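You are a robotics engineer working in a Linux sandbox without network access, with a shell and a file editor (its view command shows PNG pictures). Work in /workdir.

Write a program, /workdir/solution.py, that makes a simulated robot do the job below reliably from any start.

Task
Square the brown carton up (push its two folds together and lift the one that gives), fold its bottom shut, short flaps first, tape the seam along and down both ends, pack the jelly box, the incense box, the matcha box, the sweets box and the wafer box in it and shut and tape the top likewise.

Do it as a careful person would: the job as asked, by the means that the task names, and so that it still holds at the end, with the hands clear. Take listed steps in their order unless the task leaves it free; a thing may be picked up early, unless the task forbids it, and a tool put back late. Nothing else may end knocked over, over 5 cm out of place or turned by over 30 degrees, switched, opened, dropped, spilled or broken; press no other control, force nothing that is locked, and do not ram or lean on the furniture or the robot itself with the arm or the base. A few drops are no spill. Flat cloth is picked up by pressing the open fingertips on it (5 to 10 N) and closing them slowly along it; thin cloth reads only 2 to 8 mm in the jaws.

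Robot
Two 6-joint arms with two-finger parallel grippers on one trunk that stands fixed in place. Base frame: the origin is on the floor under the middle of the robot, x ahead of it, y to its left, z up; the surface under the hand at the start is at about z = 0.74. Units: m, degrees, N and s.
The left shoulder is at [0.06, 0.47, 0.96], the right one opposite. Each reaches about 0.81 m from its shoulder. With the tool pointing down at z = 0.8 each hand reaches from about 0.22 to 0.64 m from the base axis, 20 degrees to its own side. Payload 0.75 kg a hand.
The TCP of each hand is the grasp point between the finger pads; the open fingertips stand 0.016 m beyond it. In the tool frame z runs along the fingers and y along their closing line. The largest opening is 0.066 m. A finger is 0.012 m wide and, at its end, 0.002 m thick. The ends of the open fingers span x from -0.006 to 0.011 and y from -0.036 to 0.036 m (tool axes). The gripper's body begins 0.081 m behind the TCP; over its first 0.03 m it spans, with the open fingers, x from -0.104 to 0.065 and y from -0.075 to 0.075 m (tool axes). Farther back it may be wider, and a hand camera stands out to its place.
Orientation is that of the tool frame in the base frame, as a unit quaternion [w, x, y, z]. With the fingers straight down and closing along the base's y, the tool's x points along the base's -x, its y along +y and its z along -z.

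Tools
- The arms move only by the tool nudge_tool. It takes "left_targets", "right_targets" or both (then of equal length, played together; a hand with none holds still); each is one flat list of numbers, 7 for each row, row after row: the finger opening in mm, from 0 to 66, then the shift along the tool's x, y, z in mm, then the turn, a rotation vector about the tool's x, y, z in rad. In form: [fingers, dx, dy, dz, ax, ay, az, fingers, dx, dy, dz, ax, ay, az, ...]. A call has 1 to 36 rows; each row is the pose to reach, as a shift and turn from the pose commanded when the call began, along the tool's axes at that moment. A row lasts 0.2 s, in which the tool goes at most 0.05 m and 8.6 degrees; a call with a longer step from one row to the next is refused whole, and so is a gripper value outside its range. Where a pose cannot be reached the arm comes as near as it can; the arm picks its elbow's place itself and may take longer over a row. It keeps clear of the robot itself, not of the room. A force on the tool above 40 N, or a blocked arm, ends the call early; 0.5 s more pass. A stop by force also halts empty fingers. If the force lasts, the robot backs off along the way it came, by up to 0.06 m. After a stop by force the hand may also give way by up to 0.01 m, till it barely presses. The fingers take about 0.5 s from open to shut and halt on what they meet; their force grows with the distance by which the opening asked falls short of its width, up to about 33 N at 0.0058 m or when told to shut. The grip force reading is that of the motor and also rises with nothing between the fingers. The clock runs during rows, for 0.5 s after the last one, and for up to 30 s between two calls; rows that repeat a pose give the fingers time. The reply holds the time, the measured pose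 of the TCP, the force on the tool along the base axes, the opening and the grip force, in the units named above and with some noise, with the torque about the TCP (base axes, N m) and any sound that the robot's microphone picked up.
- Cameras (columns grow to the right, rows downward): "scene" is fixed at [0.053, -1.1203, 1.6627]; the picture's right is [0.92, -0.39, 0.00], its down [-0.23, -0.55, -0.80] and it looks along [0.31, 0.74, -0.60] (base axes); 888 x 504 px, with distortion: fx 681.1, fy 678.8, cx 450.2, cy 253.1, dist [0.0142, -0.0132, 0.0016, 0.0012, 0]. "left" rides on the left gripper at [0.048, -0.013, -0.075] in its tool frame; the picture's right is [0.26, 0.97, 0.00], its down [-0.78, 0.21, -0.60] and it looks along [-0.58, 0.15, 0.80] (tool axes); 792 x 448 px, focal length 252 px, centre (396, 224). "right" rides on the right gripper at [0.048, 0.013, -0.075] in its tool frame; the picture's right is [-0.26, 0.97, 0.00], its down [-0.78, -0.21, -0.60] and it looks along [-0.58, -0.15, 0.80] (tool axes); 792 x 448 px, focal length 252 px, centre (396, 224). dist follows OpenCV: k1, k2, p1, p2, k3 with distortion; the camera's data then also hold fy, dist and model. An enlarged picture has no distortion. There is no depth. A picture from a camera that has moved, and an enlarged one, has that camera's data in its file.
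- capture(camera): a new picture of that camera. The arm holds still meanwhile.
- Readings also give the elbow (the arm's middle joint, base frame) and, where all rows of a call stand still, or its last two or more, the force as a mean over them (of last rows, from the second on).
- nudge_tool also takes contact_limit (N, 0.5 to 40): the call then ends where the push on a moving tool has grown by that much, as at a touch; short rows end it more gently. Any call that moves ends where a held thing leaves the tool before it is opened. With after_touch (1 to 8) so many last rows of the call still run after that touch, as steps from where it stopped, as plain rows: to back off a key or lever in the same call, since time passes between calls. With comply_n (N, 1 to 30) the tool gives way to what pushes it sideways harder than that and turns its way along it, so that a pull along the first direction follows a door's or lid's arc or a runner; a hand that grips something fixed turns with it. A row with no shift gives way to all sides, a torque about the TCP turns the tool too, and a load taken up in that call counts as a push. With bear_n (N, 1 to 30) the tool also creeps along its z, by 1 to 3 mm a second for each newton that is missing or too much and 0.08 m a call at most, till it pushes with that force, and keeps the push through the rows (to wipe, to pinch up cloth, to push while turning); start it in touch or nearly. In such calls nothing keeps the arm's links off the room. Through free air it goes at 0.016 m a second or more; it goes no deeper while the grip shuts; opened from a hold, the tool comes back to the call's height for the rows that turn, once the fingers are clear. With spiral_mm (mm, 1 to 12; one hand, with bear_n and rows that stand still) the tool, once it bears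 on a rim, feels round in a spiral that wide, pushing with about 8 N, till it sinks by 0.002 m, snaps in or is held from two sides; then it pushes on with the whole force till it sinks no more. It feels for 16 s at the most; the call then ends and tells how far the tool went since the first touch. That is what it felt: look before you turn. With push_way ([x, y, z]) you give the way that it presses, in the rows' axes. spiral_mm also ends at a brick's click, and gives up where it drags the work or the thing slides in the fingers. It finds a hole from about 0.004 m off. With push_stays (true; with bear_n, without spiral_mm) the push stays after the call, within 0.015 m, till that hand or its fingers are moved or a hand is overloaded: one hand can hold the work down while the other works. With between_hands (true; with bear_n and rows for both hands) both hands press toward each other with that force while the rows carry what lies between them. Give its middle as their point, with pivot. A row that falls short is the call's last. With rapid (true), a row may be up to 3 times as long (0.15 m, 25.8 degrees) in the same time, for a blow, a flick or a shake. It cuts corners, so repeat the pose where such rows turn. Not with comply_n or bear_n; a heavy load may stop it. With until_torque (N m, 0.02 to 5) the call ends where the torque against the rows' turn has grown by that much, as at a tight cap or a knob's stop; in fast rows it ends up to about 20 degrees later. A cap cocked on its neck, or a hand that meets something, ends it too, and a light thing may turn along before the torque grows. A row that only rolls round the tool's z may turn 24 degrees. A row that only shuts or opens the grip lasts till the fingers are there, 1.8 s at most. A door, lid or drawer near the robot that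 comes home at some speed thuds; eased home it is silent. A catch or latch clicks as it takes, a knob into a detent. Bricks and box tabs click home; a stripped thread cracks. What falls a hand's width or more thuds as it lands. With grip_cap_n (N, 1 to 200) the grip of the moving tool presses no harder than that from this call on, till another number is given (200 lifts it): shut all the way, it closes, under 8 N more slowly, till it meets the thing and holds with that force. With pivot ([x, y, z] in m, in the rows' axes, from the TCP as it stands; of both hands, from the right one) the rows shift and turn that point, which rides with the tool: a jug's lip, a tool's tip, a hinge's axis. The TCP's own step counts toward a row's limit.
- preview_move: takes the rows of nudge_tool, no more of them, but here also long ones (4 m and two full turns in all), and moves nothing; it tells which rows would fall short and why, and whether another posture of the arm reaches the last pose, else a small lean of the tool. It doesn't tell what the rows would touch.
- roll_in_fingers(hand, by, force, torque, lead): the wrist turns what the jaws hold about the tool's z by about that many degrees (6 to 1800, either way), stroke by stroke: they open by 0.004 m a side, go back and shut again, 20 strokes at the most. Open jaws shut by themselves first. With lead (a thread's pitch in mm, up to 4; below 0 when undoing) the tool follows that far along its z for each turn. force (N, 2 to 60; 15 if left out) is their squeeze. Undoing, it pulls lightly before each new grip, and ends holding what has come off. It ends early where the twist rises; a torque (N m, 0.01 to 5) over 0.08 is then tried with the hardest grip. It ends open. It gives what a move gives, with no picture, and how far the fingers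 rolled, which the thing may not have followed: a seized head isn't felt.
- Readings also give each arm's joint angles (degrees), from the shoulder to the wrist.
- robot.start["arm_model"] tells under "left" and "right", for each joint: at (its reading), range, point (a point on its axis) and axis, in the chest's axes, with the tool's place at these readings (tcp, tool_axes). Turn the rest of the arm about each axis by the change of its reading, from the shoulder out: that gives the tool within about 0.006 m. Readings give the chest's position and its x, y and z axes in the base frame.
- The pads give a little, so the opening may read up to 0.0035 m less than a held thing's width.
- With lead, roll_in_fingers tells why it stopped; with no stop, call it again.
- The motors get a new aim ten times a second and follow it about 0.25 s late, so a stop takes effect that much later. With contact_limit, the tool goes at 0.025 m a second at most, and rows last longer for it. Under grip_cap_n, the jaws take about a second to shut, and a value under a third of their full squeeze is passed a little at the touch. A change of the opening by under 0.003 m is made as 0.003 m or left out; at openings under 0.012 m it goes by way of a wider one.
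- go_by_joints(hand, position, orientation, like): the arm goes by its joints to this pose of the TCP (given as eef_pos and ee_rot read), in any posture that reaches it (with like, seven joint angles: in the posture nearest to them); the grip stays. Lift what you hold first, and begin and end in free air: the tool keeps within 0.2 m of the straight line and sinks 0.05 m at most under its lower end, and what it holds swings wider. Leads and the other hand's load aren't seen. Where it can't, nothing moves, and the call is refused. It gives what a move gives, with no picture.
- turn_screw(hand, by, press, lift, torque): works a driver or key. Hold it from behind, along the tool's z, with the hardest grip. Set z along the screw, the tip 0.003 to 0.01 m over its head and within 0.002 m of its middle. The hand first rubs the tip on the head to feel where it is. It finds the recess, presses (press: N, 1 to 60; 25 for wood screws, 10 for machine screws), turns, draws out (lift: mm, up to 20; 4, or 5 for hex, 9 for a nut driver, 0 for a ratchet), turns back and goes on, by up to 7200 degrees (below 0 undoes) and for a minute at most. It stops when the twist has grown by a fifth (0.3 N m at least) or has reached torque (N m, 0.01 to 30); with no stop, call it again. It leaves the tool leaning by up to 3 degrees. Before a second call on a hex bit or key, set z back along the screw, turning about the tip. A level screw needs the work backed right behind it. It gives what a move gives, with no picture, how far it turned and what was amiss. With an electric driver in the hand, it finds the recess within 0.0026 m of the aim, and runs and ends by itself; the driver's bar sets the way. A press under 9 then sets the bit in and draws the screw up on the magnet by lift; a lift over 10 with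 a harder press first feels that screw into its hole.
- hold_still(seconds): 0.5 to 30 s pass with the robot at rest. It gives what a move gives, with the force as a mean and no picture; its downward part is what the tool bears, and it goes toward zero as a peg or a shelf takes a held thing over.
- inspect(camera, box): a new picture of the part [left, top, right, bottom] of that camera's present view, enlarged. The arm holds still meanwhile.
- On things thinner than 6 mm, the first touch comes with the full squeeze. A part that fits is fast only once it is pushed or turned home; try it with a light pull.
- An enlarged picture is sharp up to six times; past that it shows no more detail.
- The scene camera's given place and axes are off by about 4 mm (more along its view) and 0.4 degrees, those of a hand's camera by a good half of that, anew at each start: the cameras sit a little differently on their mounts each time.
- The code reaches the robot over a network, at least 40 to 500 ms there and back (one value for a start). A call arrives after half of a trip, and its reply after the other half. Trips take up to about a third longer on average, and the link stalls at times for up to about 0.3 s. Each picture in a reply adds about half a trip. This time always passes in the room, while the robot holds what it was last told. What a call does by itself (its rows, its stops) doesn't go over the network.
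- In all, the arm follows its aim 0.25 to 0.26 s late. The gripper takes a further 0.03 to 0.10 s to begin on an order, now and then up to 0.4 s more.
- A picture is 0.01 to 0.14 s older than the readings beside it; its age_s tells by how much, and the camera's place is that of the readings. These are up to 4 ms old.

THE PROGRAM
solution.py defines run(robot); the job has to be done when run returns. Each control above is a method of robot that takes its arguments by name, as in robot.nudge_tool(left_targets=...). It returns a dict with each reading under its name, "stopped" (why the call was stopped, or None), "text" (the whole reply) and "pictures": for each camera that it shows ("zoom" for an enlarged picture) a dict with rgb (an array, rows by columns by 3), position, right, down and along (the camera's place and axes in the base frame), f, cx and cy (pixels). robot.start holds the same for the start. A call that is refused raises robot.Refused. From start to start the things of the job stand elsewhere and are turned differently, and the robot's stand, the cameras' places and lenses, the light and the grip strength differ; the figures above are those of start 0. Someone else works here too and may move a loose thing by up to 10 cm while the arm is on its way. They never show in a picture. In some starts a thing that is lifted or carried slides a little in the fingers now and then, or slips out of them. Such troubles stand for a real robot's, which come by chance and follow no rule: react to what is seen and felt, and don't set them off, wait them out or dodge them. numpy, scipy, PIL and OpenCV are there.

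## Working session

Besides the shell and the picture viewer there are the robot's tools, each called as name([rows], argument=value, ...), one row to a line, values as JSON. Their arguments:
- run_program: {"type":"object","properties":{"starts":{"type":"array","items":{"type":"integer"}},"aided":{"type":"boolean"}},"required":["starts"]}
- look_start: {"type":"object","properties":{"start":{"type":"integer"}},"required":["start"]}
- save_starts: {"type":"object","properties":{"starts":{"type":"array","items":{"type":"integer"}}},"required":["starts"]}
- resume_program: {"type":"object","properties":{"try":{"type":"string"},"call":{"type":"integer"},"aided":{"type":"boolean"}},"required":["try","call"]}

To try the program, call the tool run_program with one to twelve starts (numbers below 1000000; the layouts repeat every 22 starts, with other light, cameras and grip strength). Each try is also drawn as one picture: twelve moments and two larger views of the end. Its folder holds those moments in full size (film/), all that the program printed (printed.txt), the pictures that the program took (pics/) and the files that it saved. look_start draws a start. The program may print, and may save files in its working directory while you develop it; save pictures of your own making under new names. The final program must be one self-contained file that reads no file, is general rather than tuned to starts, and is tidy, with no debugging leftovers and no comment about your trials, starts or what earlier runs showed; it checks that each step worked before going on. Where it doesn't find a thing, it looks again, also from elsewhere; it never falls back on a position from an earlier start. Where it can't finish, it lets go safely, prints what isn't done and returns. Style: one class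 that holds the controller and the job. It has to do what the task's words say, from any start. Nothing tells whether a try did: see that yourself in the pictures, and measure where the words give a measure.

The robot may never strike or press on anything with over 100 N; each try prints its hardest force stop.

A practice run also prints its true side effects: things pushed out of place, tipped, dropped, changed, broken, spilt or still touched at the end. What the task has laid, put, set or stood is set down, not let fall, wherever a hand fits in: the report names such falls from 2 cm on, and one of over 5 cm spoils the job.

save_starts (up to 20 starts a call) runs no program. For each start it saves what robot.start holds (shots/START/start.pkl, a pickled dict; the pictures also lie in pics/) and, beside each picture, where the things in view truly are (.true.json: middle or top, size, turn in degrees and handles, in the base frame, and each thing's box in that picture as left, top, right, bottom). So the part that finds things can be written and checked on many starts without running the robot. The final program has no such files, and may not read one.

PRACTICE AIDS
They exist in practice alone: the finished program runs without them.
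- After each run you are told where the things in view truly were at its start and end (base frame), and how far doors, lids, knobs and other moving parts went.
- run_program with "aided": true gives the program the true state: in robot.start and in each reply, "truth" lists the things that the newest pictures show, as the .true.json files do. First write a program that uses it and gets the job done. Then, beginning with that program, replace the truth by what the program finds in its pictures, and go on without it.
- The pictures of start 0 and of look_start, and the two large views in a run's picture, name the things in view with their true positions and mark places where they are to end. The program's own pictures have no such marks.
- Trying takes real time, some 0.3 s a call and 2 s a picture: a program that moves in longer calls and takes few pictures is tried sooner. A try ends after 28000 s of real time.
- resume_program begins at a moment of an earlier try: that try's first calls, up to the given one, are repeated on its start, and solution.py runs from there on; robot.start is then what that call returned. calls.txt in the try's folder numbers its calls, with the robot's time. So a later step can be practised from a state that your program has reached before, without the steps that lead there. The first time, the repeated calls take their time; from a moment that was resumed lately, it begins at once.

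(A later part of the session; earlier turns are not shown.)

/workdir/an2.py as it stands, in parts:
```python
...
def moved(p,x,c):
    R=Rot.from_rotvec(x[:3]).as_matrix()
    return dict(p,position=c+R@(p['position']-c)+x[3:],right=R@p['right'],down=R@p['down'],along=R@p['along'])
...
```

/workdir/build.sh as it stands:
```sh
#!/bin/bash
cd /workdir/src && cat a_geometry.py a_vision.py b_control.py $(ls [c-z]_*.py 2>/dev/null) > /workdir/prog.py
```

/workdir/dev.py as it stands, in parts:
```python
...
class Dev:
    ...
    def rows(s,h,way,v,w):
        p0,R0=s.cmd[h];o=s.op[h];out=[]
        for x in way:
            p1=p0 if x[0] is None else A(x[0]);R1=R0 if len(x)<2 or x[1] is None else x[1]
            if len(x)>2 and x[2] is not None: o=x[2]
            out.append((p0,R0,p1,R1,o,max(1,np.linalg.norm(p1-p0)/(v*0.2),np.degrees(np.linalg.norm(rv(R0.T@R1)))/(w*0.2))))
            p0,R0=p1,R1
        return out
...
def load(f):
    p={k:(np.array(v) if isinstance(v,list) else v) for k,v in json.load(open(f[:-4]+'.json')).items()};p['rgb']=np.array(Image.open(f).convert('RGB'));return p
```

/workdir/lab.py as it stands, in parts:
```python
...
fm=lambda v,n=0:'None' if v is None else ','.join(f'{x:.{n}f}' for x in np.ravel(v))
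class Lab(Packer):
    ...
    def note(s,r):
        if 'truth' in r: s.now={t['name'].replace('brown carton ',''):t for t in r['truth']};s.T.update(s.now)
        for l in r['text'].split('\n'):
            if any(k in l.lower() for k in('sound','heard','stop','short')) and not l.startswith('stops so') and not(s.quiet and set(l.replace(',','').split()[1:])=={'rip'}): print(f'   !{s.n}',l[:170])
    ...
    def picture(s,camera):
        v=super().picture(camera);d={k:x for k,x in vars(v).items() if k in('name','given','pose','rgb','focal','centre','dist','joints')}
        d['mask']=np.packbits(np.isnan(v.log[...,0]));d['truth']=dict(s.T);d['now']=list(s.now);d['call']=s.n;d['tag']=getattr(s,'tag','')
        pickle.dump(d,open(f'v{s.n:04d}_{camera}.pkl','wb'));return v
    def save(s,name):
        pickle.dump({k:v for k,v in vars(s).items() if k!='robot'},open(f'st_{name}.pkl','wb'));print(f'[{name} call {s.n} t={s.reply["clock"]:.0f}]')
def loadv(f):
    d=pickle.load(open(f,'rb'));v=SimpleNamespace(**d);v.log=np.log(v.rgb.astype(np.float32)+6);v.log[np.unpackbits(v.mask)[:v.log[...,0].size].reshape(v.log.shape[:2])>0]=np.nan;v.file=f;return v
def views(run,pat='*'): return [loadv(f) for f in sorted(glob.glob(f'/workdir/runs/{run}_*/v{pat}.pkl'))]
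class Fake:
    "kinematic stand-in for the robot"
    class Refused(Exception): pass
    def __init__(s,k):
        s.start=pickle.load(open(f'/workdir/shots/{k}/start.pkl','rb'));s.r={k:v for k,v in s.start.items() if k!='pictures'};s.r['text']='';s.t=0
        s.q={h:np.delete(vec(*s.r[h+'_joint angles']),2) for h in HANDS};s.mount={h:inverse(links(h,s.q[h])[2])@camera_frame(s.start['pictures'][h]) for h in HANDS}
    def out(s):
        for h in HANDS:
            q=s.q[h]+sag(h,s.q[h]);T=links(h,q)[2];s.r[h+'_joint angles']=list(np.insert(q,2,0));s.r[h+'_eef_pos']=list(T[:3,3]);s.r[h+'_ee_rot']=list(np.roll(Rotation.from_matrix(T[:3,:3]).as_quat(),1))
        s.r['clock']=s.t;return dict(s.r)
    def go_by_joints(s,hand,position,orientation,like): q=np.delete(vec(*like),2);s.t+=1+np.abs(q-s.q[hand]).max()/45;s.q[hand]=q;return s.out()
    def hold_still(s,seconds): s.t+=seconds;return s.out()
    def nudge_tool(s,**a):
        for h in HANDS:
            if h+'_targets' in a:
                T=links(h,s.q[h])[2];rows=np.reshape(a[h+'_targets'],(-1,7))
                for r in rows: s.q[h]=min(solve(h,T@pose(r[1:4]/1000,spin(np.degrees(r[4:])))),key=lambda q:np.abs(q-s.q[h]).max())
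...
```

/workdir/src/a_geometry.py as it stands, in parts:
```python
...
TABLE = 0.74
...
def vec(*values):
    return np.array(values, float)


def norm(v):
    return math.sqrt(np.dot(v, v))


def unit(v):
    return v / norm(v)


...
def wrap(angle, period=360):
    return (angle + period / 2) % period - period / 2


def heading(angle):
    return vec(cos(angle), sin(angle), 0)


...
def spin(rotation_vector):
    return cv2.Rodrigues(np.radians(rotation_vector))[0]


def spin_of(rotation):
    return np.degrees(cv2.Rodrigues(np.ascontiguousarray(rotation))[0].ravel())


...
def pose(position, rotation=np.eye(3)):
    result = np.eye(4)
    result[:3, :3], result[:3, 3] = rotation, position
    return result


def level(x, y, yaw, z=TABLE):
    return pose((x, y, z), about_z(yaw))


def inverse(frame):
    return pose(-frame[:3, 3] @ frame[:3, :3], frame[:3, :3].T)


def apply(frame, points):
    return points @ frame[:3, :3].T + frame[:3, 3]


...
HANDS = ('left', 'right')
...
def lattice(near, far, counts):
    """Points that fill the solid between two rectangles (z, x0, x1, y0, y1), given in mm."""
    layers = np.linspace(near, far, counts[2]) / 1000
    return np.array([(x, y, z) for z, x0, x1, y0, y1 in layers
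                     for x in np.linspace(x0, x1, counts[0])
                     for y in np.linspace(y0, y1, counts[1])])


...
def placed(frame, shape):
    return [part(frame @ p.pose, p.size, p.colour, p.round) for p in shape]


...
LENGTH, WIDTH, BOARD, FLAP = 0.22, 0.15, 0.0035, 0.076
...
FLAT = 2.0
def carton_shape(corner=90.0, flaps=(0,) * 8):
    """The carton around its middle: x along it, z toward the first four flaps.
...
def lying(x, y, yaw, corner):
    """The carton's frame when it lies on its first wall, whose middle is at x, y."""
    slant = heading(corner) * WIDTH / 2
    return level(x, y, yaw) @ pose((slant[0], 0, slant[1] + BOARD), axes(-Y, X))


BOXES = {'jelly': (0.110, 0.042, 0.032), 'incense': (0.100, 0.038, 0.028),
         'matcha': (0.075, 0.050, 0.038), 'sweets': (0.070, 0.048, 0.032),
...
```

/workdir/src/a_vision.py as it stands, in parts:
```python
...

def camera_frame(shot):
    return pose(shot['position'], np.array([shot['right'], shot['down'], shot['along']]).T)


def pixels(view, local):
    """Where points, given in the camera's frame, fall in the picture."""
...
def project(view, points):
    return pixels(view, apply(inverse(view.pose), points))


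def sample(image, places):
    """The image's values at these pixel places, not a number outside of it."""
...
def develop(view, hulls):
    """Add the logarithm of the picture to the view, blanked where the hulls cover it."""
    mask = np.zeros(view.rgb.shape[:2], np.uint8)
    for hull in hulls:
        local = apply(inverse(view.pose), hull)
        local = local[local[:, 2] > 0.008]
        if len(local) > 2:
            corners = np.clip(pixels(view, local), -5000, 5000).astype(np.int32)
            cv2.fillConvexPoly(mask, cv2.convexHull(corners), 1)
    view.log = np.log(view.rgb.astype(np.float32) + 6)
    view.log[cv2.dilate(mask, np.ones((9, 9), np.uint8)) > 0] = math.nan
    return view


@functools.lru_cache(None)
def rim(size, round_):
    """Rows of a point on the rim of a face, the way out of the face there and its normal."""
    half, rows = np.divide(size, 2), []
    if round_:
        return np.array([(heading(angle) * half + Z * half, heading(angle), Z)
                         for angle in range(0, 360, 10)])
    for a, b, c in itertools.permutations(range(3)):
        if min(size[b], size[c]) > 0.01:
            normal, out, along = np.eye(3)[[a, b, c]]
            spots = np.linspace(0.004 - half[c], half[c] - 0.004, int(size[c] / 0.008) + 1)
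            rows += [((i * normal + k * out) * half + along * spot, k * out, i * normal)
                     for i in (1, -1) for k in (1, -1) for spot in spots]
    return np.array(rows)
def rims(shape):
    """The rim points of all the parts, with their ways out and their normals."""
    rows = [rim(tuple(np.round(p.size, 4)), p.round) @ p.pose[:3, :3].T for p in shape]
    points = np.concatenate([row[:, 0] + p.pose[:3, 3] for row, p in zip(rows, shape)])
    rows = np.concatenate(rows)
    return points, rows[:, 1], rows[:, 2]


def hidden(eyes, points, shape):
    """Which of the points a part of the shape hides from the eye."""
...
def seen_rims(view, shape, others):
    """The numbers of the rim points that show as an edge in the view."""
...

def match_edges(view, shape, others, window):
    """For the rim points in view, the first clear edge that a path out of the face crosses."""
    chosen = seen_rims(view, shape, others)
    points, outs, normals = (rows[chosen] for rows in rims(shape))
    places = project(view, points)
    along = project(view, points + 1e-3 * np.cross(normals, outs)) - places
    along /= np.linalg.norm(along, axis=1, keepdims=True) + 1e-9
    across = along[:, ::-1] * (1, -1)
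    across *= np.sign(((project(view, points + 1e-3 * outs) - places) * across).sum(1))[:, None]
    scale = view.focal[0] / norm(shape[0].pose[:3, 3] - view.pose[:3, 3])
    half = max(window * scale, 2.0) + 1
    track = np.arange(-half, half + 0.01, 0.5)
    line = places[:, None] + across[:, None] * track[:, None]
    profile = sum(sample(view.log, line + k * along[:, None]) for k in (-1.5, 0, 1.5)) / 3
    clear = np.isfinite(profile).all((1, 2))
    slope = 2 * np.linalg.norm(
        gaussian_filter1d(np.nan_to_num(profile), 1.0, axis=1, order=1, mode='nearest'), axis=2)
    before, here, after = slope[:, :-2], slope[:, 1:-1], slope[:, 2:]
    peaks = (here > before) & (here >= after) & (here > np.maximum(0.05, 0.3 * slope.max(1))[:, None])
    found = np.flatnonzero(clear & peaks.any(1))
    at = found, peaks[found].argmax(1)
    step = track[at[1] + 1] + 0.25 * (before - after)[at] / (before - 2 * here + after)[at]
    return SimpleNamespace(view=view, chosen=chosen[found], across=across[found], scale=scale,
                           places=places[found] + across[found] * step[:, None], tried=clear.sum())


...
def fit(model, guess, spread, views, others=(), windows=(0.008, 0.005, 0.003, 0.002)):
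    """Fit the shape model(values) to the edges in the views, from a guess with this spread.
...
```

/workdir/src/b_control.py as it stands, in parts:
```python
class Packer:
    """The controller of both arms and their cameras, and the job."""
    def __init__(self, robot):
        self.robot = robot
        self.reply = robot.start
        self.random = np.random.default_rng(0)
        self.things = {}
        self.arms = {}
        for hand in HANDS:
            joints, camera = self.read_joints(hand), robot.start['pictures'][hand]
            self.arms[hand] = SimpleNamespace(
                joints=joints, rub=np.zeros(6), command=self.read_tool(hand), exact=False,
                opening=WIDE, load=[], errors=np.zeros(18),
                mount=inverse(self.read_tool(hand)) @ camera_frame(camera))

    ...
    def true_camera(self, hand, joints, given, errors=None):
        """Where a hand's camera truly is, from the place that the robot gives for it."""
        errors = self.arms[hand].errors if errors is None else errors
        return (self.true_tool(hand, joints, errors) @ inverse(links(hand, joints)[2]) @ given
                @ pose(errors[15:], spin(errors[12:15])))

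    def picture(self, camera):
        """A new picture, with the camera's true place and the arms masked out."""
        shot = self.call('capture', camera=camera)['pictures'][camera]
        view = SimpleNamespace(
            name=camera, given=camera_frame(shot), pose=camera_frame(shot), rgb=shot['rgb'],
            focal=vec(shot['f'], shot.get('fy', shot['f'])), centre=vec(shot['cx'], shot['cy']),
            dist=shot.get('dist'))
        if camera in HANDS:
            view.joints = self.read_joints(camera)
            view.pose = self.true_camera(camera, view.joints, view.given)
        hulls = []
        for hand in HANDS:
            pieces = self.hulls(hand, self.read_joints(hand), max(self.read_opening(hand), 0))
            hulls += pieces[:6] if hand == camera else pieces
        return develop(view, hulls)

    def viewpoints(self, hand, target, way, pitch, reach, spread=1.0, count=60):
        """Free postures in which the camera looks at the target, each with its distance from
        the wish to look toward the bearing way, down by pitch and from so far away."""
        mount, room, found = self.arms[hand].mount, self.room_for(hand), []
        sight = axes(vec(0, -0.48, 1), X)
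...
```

View /workdir/v/a.png

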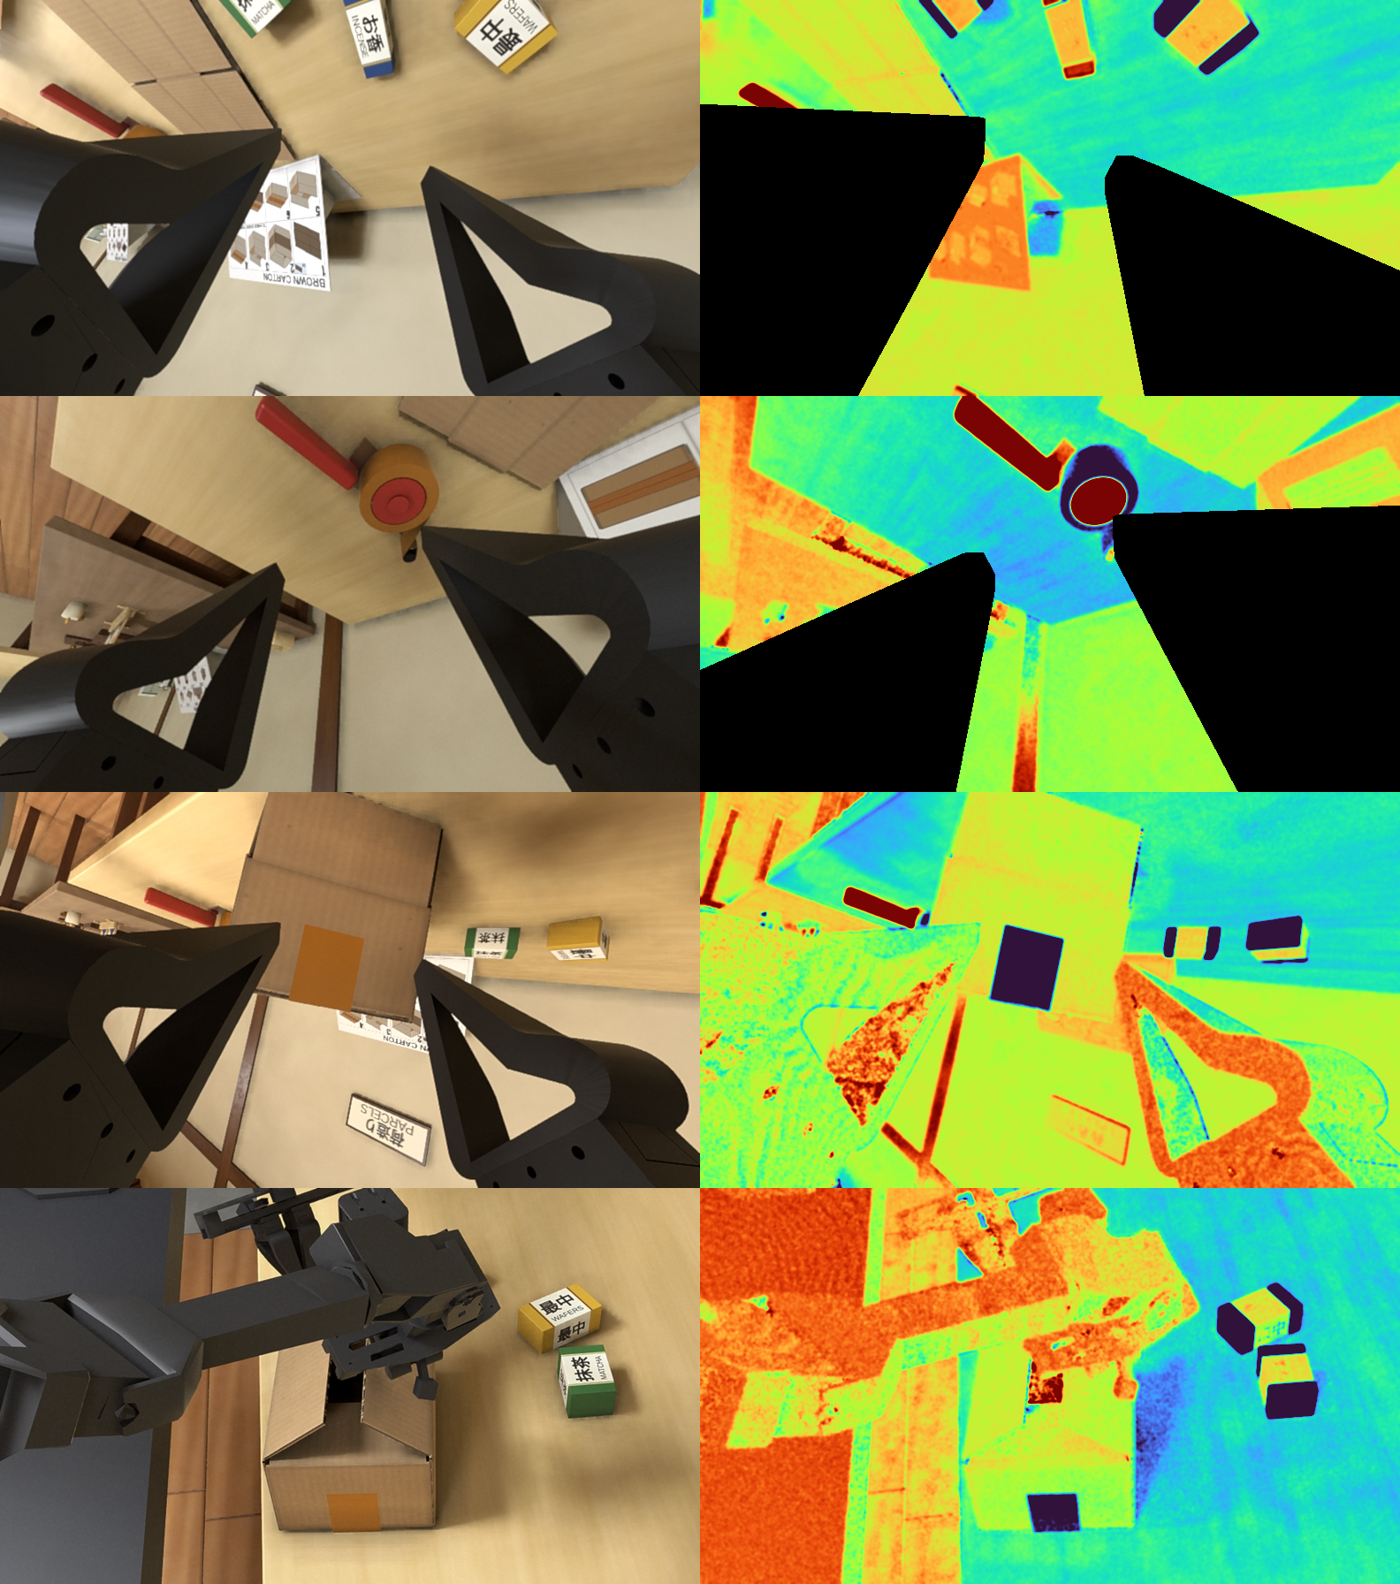

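```bash
cd /workdir/src && python3 - <<'EOF'
s=open('a_vision.py').read()
s=s.replace('''    """Add the logarithm of the picture to the view, blanked where the hulls cover it."""''','''    """Add the picture's logarithm and its tint (hue, warmth), blanked where hulls cover it."""''')
s=s.replace('''> 0] = math.nan
    return view
''','''> 0] = math.nan
    view.tint = cv2.GaussianBlur(view.log, (0, 0), 1.0) @ np.float32([[1, 1], [-1.9, 0], [0.9, -1]])
    return view


def table_tint(view):
    """The tint of the table, which has the lowest hue of all that is large on it."""
    spots = lattice((TABLE * 1000, 300, 620, -750, 250), (0,) * 5, (25, 70, 1))
    tints = sample(view.tint, project(view, spots))
    tints = tints[np.isfinite(tints[:, 0])]
    return np.median(tints[np.abs(tints[:, 0] - np.percentile(tints[:, 0], 30)) < 0.04], axis=0)


def likeness(tints, colours):
    """How well each tint, taken against the table's, goes with a row from COLOURS."""
    return np.exp(-0.5 * (((tints - colours[..., :2]) / colours[..., 2:]) ** 2).sum(-1) ** 2)
''')
s=s.replace('''def camera_frame(shot):''','''# Hue and warmth against the table, and how far each may be off.
COLOURS = {'carton': (0.10, 0.03, 0.065, 0.3)}


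def camera_frame(shot):''')
s=s.replace('''def match_edges(''','''def colour_scores(view, shape, others, motions, margin):
    """For each motion of the shape, how well the picture has its colours and only inside of it."""
    chosen = seen_rims(view, shape, others)
    chosen = chosen[::len(chosen) // 160 + 1]
    points, outs, _ = (rows[chosen] for rows in rims(shape))
    colours = np.concatenate([[COLOURS[p.colour]] * len(rims([p])[0]) for p in shape])[chosen]
    eye, outside = view.pose[:3, 3], points + margin * outs
    free = ~hidden(eye, 3 * outside - 2 * eye, shape)
    points = np.r_[points - min(margin, 0.007) * outs, outside[free]].astype(np.float32)
    colours = np.r_[colours, colours[free]].astype(np.float32)
    signs = np.r_[np.ones(len(free)), -np.ones(free.sum())] / max(len(free), 1)
    scores = []
    for some in np.array_split((inverse(view.pose) @ motions).astype(np.float32),
                               len(motions) // 1000 + 1):
        local = points @ some[:, :3, :3].transpose(0, 2, 1) + some[:, None, :3, 3]
        like = likeness(sample(view.tint, pixels(view, local)) - view.table, colours)
        scores.append(np.nan_to_num(like - 0.3 * (signs > 0)) @ signs)
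    return np.concatenate(scores)


def search(model, guess, reach, step, views, others=()):
    """The best colour score on a grid of x, y and yaw, the first three of the model's values."""
    xs, ys, yaws = (guess[k] + step[k] * np.arange(-(reach[k] // step[k]), reach[k] // step[k] + 1)
                    for k in range(3))
    places = np.array(list(itertools.product(xs, ys)))
    motions = np.tile(np.eye(4), (len(places), 1, 1))
    motions[:, :2, 3] = places - guess[:2]
    best = (-1, guess)
    for yaw in yaws:
        shape = model(vec(*guess[:2], yaw, *guess[3:]))
        scores = sum(colour_scores(view, shape, list(others), motions, max(0.004, 0.7 * step[0]))
                     for view in views)
        if scores.max() > best[0]:
            best = (scores.max(), vec(*places[scores.argmax()], yaw, *guess[3:]))
    return best


def match_edges(''')
open('a_vision.py','w').write(s)
s=open('b_control.py').read()
s=s.replace("""        return develop(view, hulls)
""","""        develop(view, hulls)
        if len(self.tints[camera]) < 5:
            self.tints[camera].append(table_tint(view))
        view.table = np.median(self.tints[camera], axis=0)
        return view
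""").replace("        self.things = {}\n","        self.things = {}\n        self.tints = {camera: [] for camera in HANDS + ('scene',)}\n")
open('b_control.py','w').write(s)
s=open('a_geometry.py').read()
s=s.replace('''BOXES = {''','''def lying_carton(values):
    """The lying carton for x, y, yaw and, unless it is flat, its corner angle."""
    corner = values[3] if len(values) > 3 else FLAT
    return placed(lying(*values[:3], corner), carton_shape(corner))


BOXES = {''')
open('a_geometry.py','w').write(s)
EOF
cat > c_calibrate.py <<'EOF'

    # ------------------------------------------------------------ calibration

    def find_flat(self, views):
        """Where on the table the views show the flat carton, or None."""
        _, rough = search(lying_carton, vec(0.45, -0.2, 0), (0.2, 0.4, 90), (0.016, 0.016, 7), views)
        turned = vec(*rough[:2] + WIDTH * heading(rough[2])[:2], rough[2] + 180)
        options = []
        for guess in (rough, turned):
            score, guess = search(lying_carton, guess, (0.024, 0.024, 8), (0.004, 0.004, 1.5), views)
            found = fit(lying_carton, guess, (0.01, 0.01, 3), views, windows=(0.008, 0.005))
            options.append((found.share * found.tried, score, found.values))
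        _, score, values = max(options, key=lambda option: option[0])
        return vec(*values[:2], wrap(values[2])) if score > 0.2 else None

    @staticmethod
    def sight_flat(view, flat, rough):
        """The turn about the camera and the shift by which the flat carton seems to be moved."""
        shape, eye = lying_carton(flat), view.pose[:3, 3]

        def motion(values):
            return pose(eye + values[3:], spin(values[:3])) @ pose(-eye)
        guess = np.zeros(6)
        if rough:
            tilts = np.arange(-9, 9.1, 1.0)
            turns = [np.r_[view.pose[:3, :3] @ turn, 0, 0, 0]
                     for turn in itertools.product(tilts, tilts, tilts[1::2])]
            guess = turns[colour_scores(view, shape, [], np.array(list(map(motion, turns))),
                                        0.007).argmax()]
        return fit(lambda values: placed(motion(values), shape), guess, (3,) * 3 + (0.02,) * 3, [view],
                   windows=(0.012, 0.008, 0.005, 0.004, 0.003) if rough else (0.005, 0.004, 0.003))

    def adjust(self, sightings, flats):
        """Fit the errors of both arms, and the carton's places, to the sightings of it."""
        spread = np.r_[np.tile(np.repeat((1, 3, 0.5, 0.005, 0.25, 0.0022), 3), 2),
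                       np.tile((0.03, 0.03, 3), len(flats))]
        middle = np.r_[np.zeros(36), np.ravel(flats)]
        floor = np.diag(np.repeat((0.08, 0.0005), 3) ** 2)
        weights = [np.linalg.cholesky(np.linalg.inv(2 * np.linalg.inv(found.information) + floor)).T
                   for _, found in sightings]

        def residuals(scaled):
            values, result = middle + scaled * spread, []
            for (view, found), weight in zip(sightings, weights):
                errors = values[:36].reshape(2, 18)[HANDS.index(view.name)]
                motion = (view.pose @ inverse(self.true_camera(view.name, view.joints, view.given, errors))
                          @ level(*values[36:].reshape(-1, 3)[view.round])
                          @ inverse(level(*flats[view.round])))
                eye = view.pose[:3, 3]
                miss = weight @ (np.r_[spin_of(motion[:3, :3]), apply(motion, eye) - eye] - found.values)
                result.append(miss / (1 + miss @ miss / 25) ** 0.25)
            return np.concatenate(result + [scaled])
        solution = least_squares(residuals, np.zeros(len(middle)), max_nfev=15)
        values = middle + solution.x * spread
        for hand, errors in zip(HANDS, values[:36].reshape(2, 18)):
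            self.arms[hand].errors = errors
        return list(values[36:].reshape(-1, 3))

    def calibrate(self, views, flats):
        """Learn the arms' errors from views of the flat carton, which lay at flats[view.round]."""
        for rough in (True, False, False):
            sightings = []
            for view in views:
                view.pose = self.true_camera(view.name, view.joints, view.given)
                found = self.sight_flat(view, flats[view.round], rough)
                if found.tried > 60 and found.share > 0.6:
                    sightings.append((view, found))
            flats = self.adjust(sightings, flats)
        for hand in HANDS:
            if sum(view.name == hand for view, _ in sightings) < 5:
                raise RuntimeError(f'the {hand} camera did not see the flat carton often enough')
        return flats
EOF
../build.sh; cd .. && python3 - <<'EOF'
s=open('lab.py').read()
s=s.replace(";v.file=f;return v",";v.file=f\n    v.tint=cv2.GaussianBlur(v.log,(0,0),1.0)@np.float32([[1,1],[-1.9,0],[0.9,-1]]);return v")
s=s.replace("'dist','joints')","'dist','joints','table')")
s=s.replace("""def views(run,pat='*'): return [loadv(f) for f in sorted(glob.glob(f'/workdir/runs/{run}_*/v{pat}.pkl'))]""","""def views(run,pat='*'):
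    V=[loadv(f) for f in sorted(glob.glob(f'/workdir/runs/{run}{"" if "_" in run else "_*"}/v{pat}.pkl'))];t={}
    for v in V:
        if not hasattr(v,'table'):
            L=t.setdefault(v.name,[])
            if len(L)<5: L.append(table_tint(v))
            v.table=np.median(L,axis=0)
    return V
def draw(v,shape,others=(),col=(0,0,255),im=None):
    im=v.rgb.copy() if im is None else im
    for u in project(v,rims(shape)[0][seen_rims(v,shape,list(others))]):
        if np.abs(u).max()<3000: cv2.circle(im,(int(u[0]*4-2),int(u[1]*4-2)),3,col,-1,cv2.LINE_AA,2)
    return im
def sheet(ims,cols=3,w=528,crop=None):
    from PIL import Image
    ims=[i[crop[1]:crop[3],crop[0]:crop[2]] if crop else i for i in ims];h=int(w*ims[0].shape[0]/ims[0].shape[1]);ims=[cv2.resize(i,(w,h),interpolation=cv2.INTER_AREA) for i in ims];ims+=[ims[0]*0]*(-len(ims)%cols)
    Image.fromarray(np.vstack([np.hstack(ims[k:k+cols]) for k in range(0,len(ims),cols)])).save('/workdir/v/a.png')""")
open('lab.py','w').write(s)
EOF
cat > t.py <<'EOF'
from lab import *
for k in(0,21,2,7,10,13):
    V=views(f'065_start{k}');s=Packer(Fake(k));b=V[-1].truth['brown carton'];tr=vec(*b['centre'][:2],b['yaw']);t0=time.time()
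    f=s.find_flat([V[0]]);print(k,'flat',fm((f-tr)*(1000,1000,1),1),f'{time.time()-t0:.1f}s',end=' ')
    C=[v for v in V if v.tag=='cal']
    for v in C: v.round=0
    try: f=s.calibrate(C,[f])[0];print('cal',fm((f-tr)*(1000,1000,1),1),f'{time.time()-t0:.1f}s')
    except RuntimeError as e: print(e);continue
    for h in HANDS: print('  ',h,fm(s.arms[h].errors*np.repeat((1,1,1,1000,1,1000),3),1))
    o=[]
    for v in C:
        v.pose=s.true_camera(v.name,v.joints,v.given);r=s.sight_flat(v,f,False);c=apply(level(*f),0.075*X);e=v.pose[:3,3]
        o.append(f'{r.tried}:{r.share:.2f}:{norm(spin(r.values[:3])@(c-e)+e+r.values[3:]-c)*1000:.1f}/{norm(r.values[:3]):.1f}')
    print('  ',' '.join(o))
    pickle.dump(({h:s.arms[h].errors for h in HANDS},f),open(f'runs/065_start{k}/cal.pkl','wb'))
    if k==0: sheet([draw(v,lying_carton(f)) for v in C[:6]+C[10:16]],3,528,(100,0,700,260))
EOF
python3 t.py
```

```text
0 flat 10.3,-5.8,-0.0 0.8s cal -1.1,1.7,0.7 9.5s
   left 0.4,0.1,-0.2,-1.9,1.6,-1.6,0.2,-0.1,-0.1,0.2,-1.1,-1.2,-0.2,0.0,0.1,-2.2,-0.5,2.5
   right 0.5,-0.5,-0.2,-1.4,-0.1,1.1,-0.1,0.6,0.1,-0.2,1.1,-0.6,0.3,0.1,0.1,3.5,2.3,2.6
   179:0.86:0.7/0.0 202:0.96:1.7/0.2 131:0.73:0.4/0.2 196:0.93:0.2/0.1 217:0.88:1.0/0.1 176:0.88:0.6/0.1 188:0.93:0.3/0.1 130:0.83:0.4/0.0 192:0.76:1.0/0.0 170:0.92:0.4/0.1 127:0.63:2.3/1.7 169:0.75:0.4/0.4 233:0.77:1.3/0.2 153:0.82:0.6/0.1 174:0.91:0.4/0.1 178:0.93:0.4/0.1 191:0.84:0.5/0.1 192:0.81:0.4/0.1 156:0.67:0.8/0.5 174:0.79:0.8/0.2
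21 flat -2.3,-2.9,-0.4 0.8s cal 0.9,-5.9,-0.8 9.8s
   left -0.3,-0.2,-0.2,2.7,-1.8,1.0,-0.2,0.5,0.1,0.4,1.3,1.4,-0.1,-0.1,-0.1,-0.9,-0.9,-2.7
   right -0.1,-0.3,0.4,-1.5,-0.1,3.1,-0.1,0.1,0.1,-0.4,-1.3,0.3,0.3,-0.4,-0.3,1.7,-0.2,0.9
   171:0.85:1.0/0.3 167:0.93:1.2/0.4 205:0.93:0.6/0.2 223:0.83:1.3/0.1 223:0.80:0.5/0.1 177:0.88:1.1/0.9 221:0.85:0.5/0.1 200:0.84:1.0/0.1 201:0.85:0.5/0.1 216:0.80:0.6/0.1 210:0.70:1.2/0.4 193:0.86:0.3/0.0 224:0.75:0.7/0.1 153:0.74:0.8/0.4 225:0.86:1.1/0.2 141:0.85:0.5/0.2 171:0.91:0.5/0.1 201:0.87:0.6/0.1 224:0.81:0.8/0.1 122:0.72:0.2/0.3
2 flat -14.2,-5.8,0.5 0.8s the right camera did not see the flat carton often enough
7 flat 1.6,-5.5,-0.3 0.8s the right camera did not see the flat carton often enough
10 flat 8.2,-5.3,0.3 0.8s cal 1.6,1.4,0.4 7.9s
   left 0.5,-0.2,0.1,-2.5,0.0,1.2,0.4,0.0,-0.2,-0.7,-2.2,1.5,0.3,-0.1,-0.1,0.9,-1.2,4.1
   right -0.0,-0.4,0.6,0.0,-1.3,2.7,0.1,0.2,-0.0,0.7,2.2,1.0,0.1,-0.1,-0.0,-0.4,0.2,1.9
   178:0.92:0.2/0.1 181:0.86:1.1/0.1 154:0.89:0.6/0.2 144:0.96:0.3/0.1 229:0.90:0.2/0.1 207:0.89:0.5/0.1 111:0.81:1.6/0.9 189:0.82:1.3/0.2 158:0.82:0.6/0.1 229:0.90:0.5/0.1 135:0.90:1.0/0.7 139:0.81:5.1/0.8 102:0.91:0.2/0.2 224:0.79:0.4/0.1 158:0.84:0.5/0.1 177:0.91:0.6/0.0
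13 flat 42.6,-129.2,-91.0 0.8s the left camera did not see the flat carton often enough
```

View /workdir/v/a.png

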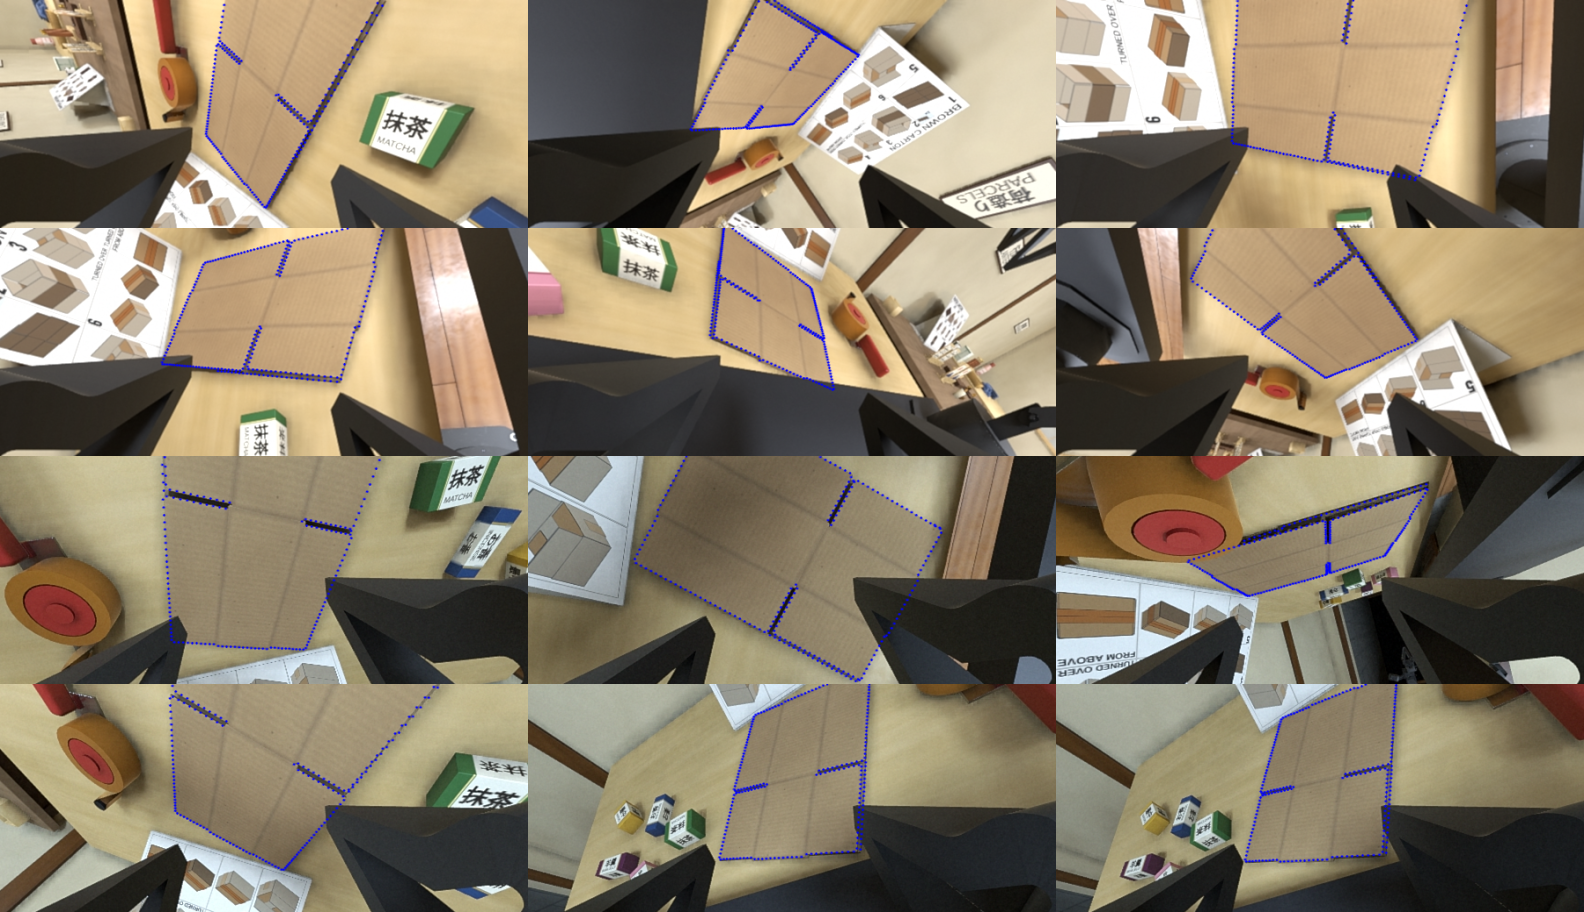

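```bash
cd /workdir && cat > t.py <<'EOF'
from lab import *
for k in(0,21,2,7,10,13):
    V=views(f'065_start{k}');v=V[0];b=V[-1].truth['brown carton'];F=level(*b['centre'][:2],b['yaw'],0.75)
    P=apply(F,lattice((0,-80,230,-100,100),(0,-80,230,-100,100),(12,12,1)))
    print(k,' '.join(f"{n}:{fm(v.table,2)}|{fm(np.nanmedian(sample(v.tint,project(v,P)),0)-v.table,2)}" for n in('scene',)+HANDS for v in [u for u in V if u.name==n][-1:] if n=='scene' or v.tag=='cal' or 1))
S={}
for k in(0,21,10):
    V=views(f'065_start{k}');s=Packer(Fake(k));E,f=pickle.load(open(f'runs/065_start{k}/cal.pkl','rb'));T=V[-1].truth
    for h in HANDS: s.arms[h].errors=E[h]
    G=level(*f)@inverse(level(*T['brown carton']['centre'][:2],T['brown carton']['yaw']))
    for v in V[1:]:
        v.pose=s.true_camera(v.name,v.joints,v.given)
        def add(n,F,P):
            P=apply(G@F,np.array(P,float));L=apply(inverse(v.pose),P)
            if 0.1<L[0,2]<0.5:
                t=sample(v.tint,project(v,P))-v.table;S.setdefault((n,k,v.name[0]),[]).extend(t[np.isfinite(t[:,0])])
        for n,(l,w,h) in BOXES.items():
            b=T[n+' box'];F=level(*b['centre'][:2],b['yaw'])
            add(n,F,[(a*l*.43,c*w,h) for a in(1,-1) for c in(-.3,0,.3)]);add('label',F,[(a*l*.2,c*w,h) for a in(1,-1) for c in(-.3,.3)])
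            a=np.sign(apply(inverse(G@F),v.pose[:3,3])[0])
            if abs(unit(apply(inverse(G@F),v.pose[:3,3]))[0])>0.4: add(n+'_end',F,[(a*l/2,c*w,h/2) for c in(-.3,0,.3)])
        if 'red tape gun' in T:
            g=T['red tape gun'];F=level(*g['handles'][0][:2],g['yaw'],0.769);add('red',F,[(x,0,0.015) for x in(-.04,0,.04)]+[(.13,.026,.026)]);add('tape',F,[vec(.1296,.026,.025)+heading(a)*.045 for a in range(0,360,45)])
for n in sorted({k[0] for k in S}): print(n,' '.join(fm(np.median(S[k],0),2) for k in S if k[0]==n and len(S[k])>3))
EOF
python3 t.py; python3 -c "
from lab import *
V=views('065_start13');v=V[0];g=(likeness(v.tint-v.table,np.array(COLOURS['carton']))*255);g=np.nan_to_num(g).astype(np.uint8)
sheet([v.rgb,np.dstack([g]*3)],2,700)"
```

```text
0 scene:-0.14,0.50|0.08,0.00 left:-0.14,0.46|0.08,-0.01 right:-0.18,0.32|0.08,-0.01
21 scene:-0.14,0.63|0.09,0.01 left:-0.15,0.65|0.09,0.01 right:-0.18,0.52|0.10,0.03
2 scene:-0.16,0.60|0.10,0.00 left:-0.16,0.49|0.07,-0.02
7 scene:-0.17,0.53|0.09,0.01 left:-0.14,0.52|0.09,0.01 right:-0.15,0.48|0.10,0.01
10 scene:-0.13,0.49|0.06,0.03 left:-0.12,0.51|0.05,0.03 right:-0.14,0.50|0.08,0.01
13 scene:-0.17,0.32|0.07,0.01 left:-0.10,0.40|0.07,0.02 right:-0.15,0.45|0.08,0.01
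incense 0.22,-1.17 0.22,-1.15 0.22,-1.23 0.24,-1.16 0.19,-1.21 0.21,-1.23
incense_end 0.25,-0.92 0.28,-0.92 0.23,-0.99 0.25,-1.00
jelly 1.05,-0.28 1.07,-0.29 0.98,-0.25 1.00,-0.26
jelly_end 0.80,-0.20 0.82,-0.18 0.77,-0.13 0.78,-0.13 0.86,-0.18
label 0.11,-0.40 0.12,-0.40 0.12,-0.36 0.13,-0.39 0.09,-0.35 0.11,-0.37
matcha -0.73,-0.44 -0.66,-0.44 -0.72,-0.38 -0.39,-0.23 -0.75,-0.32
matcha_end -0.63,-0.23
red 0.76,0.56 1.07,0.69 0.84,0.64 1.03,0.72 0.96,0.67
sweets 0.61,-0.21 0.59,-0.20 0.63,-0.17 0.60,-0.14
sweets_end 0.60,-0.13 0.62,-0.03 0.61,-0.09
tape 0.05,0.41 -0.14,0.69 -0.22,0.84 -0.11,0.67 -0.06,0.56
wafer -0.44,0.65 -0.46,0.64 -0.43,0.60 -0.51,0.75 -0.48,0.67
wafer_end -0.39,0.66 -0.41,0.83 -0.37,0.75 -0.44,0.75
```

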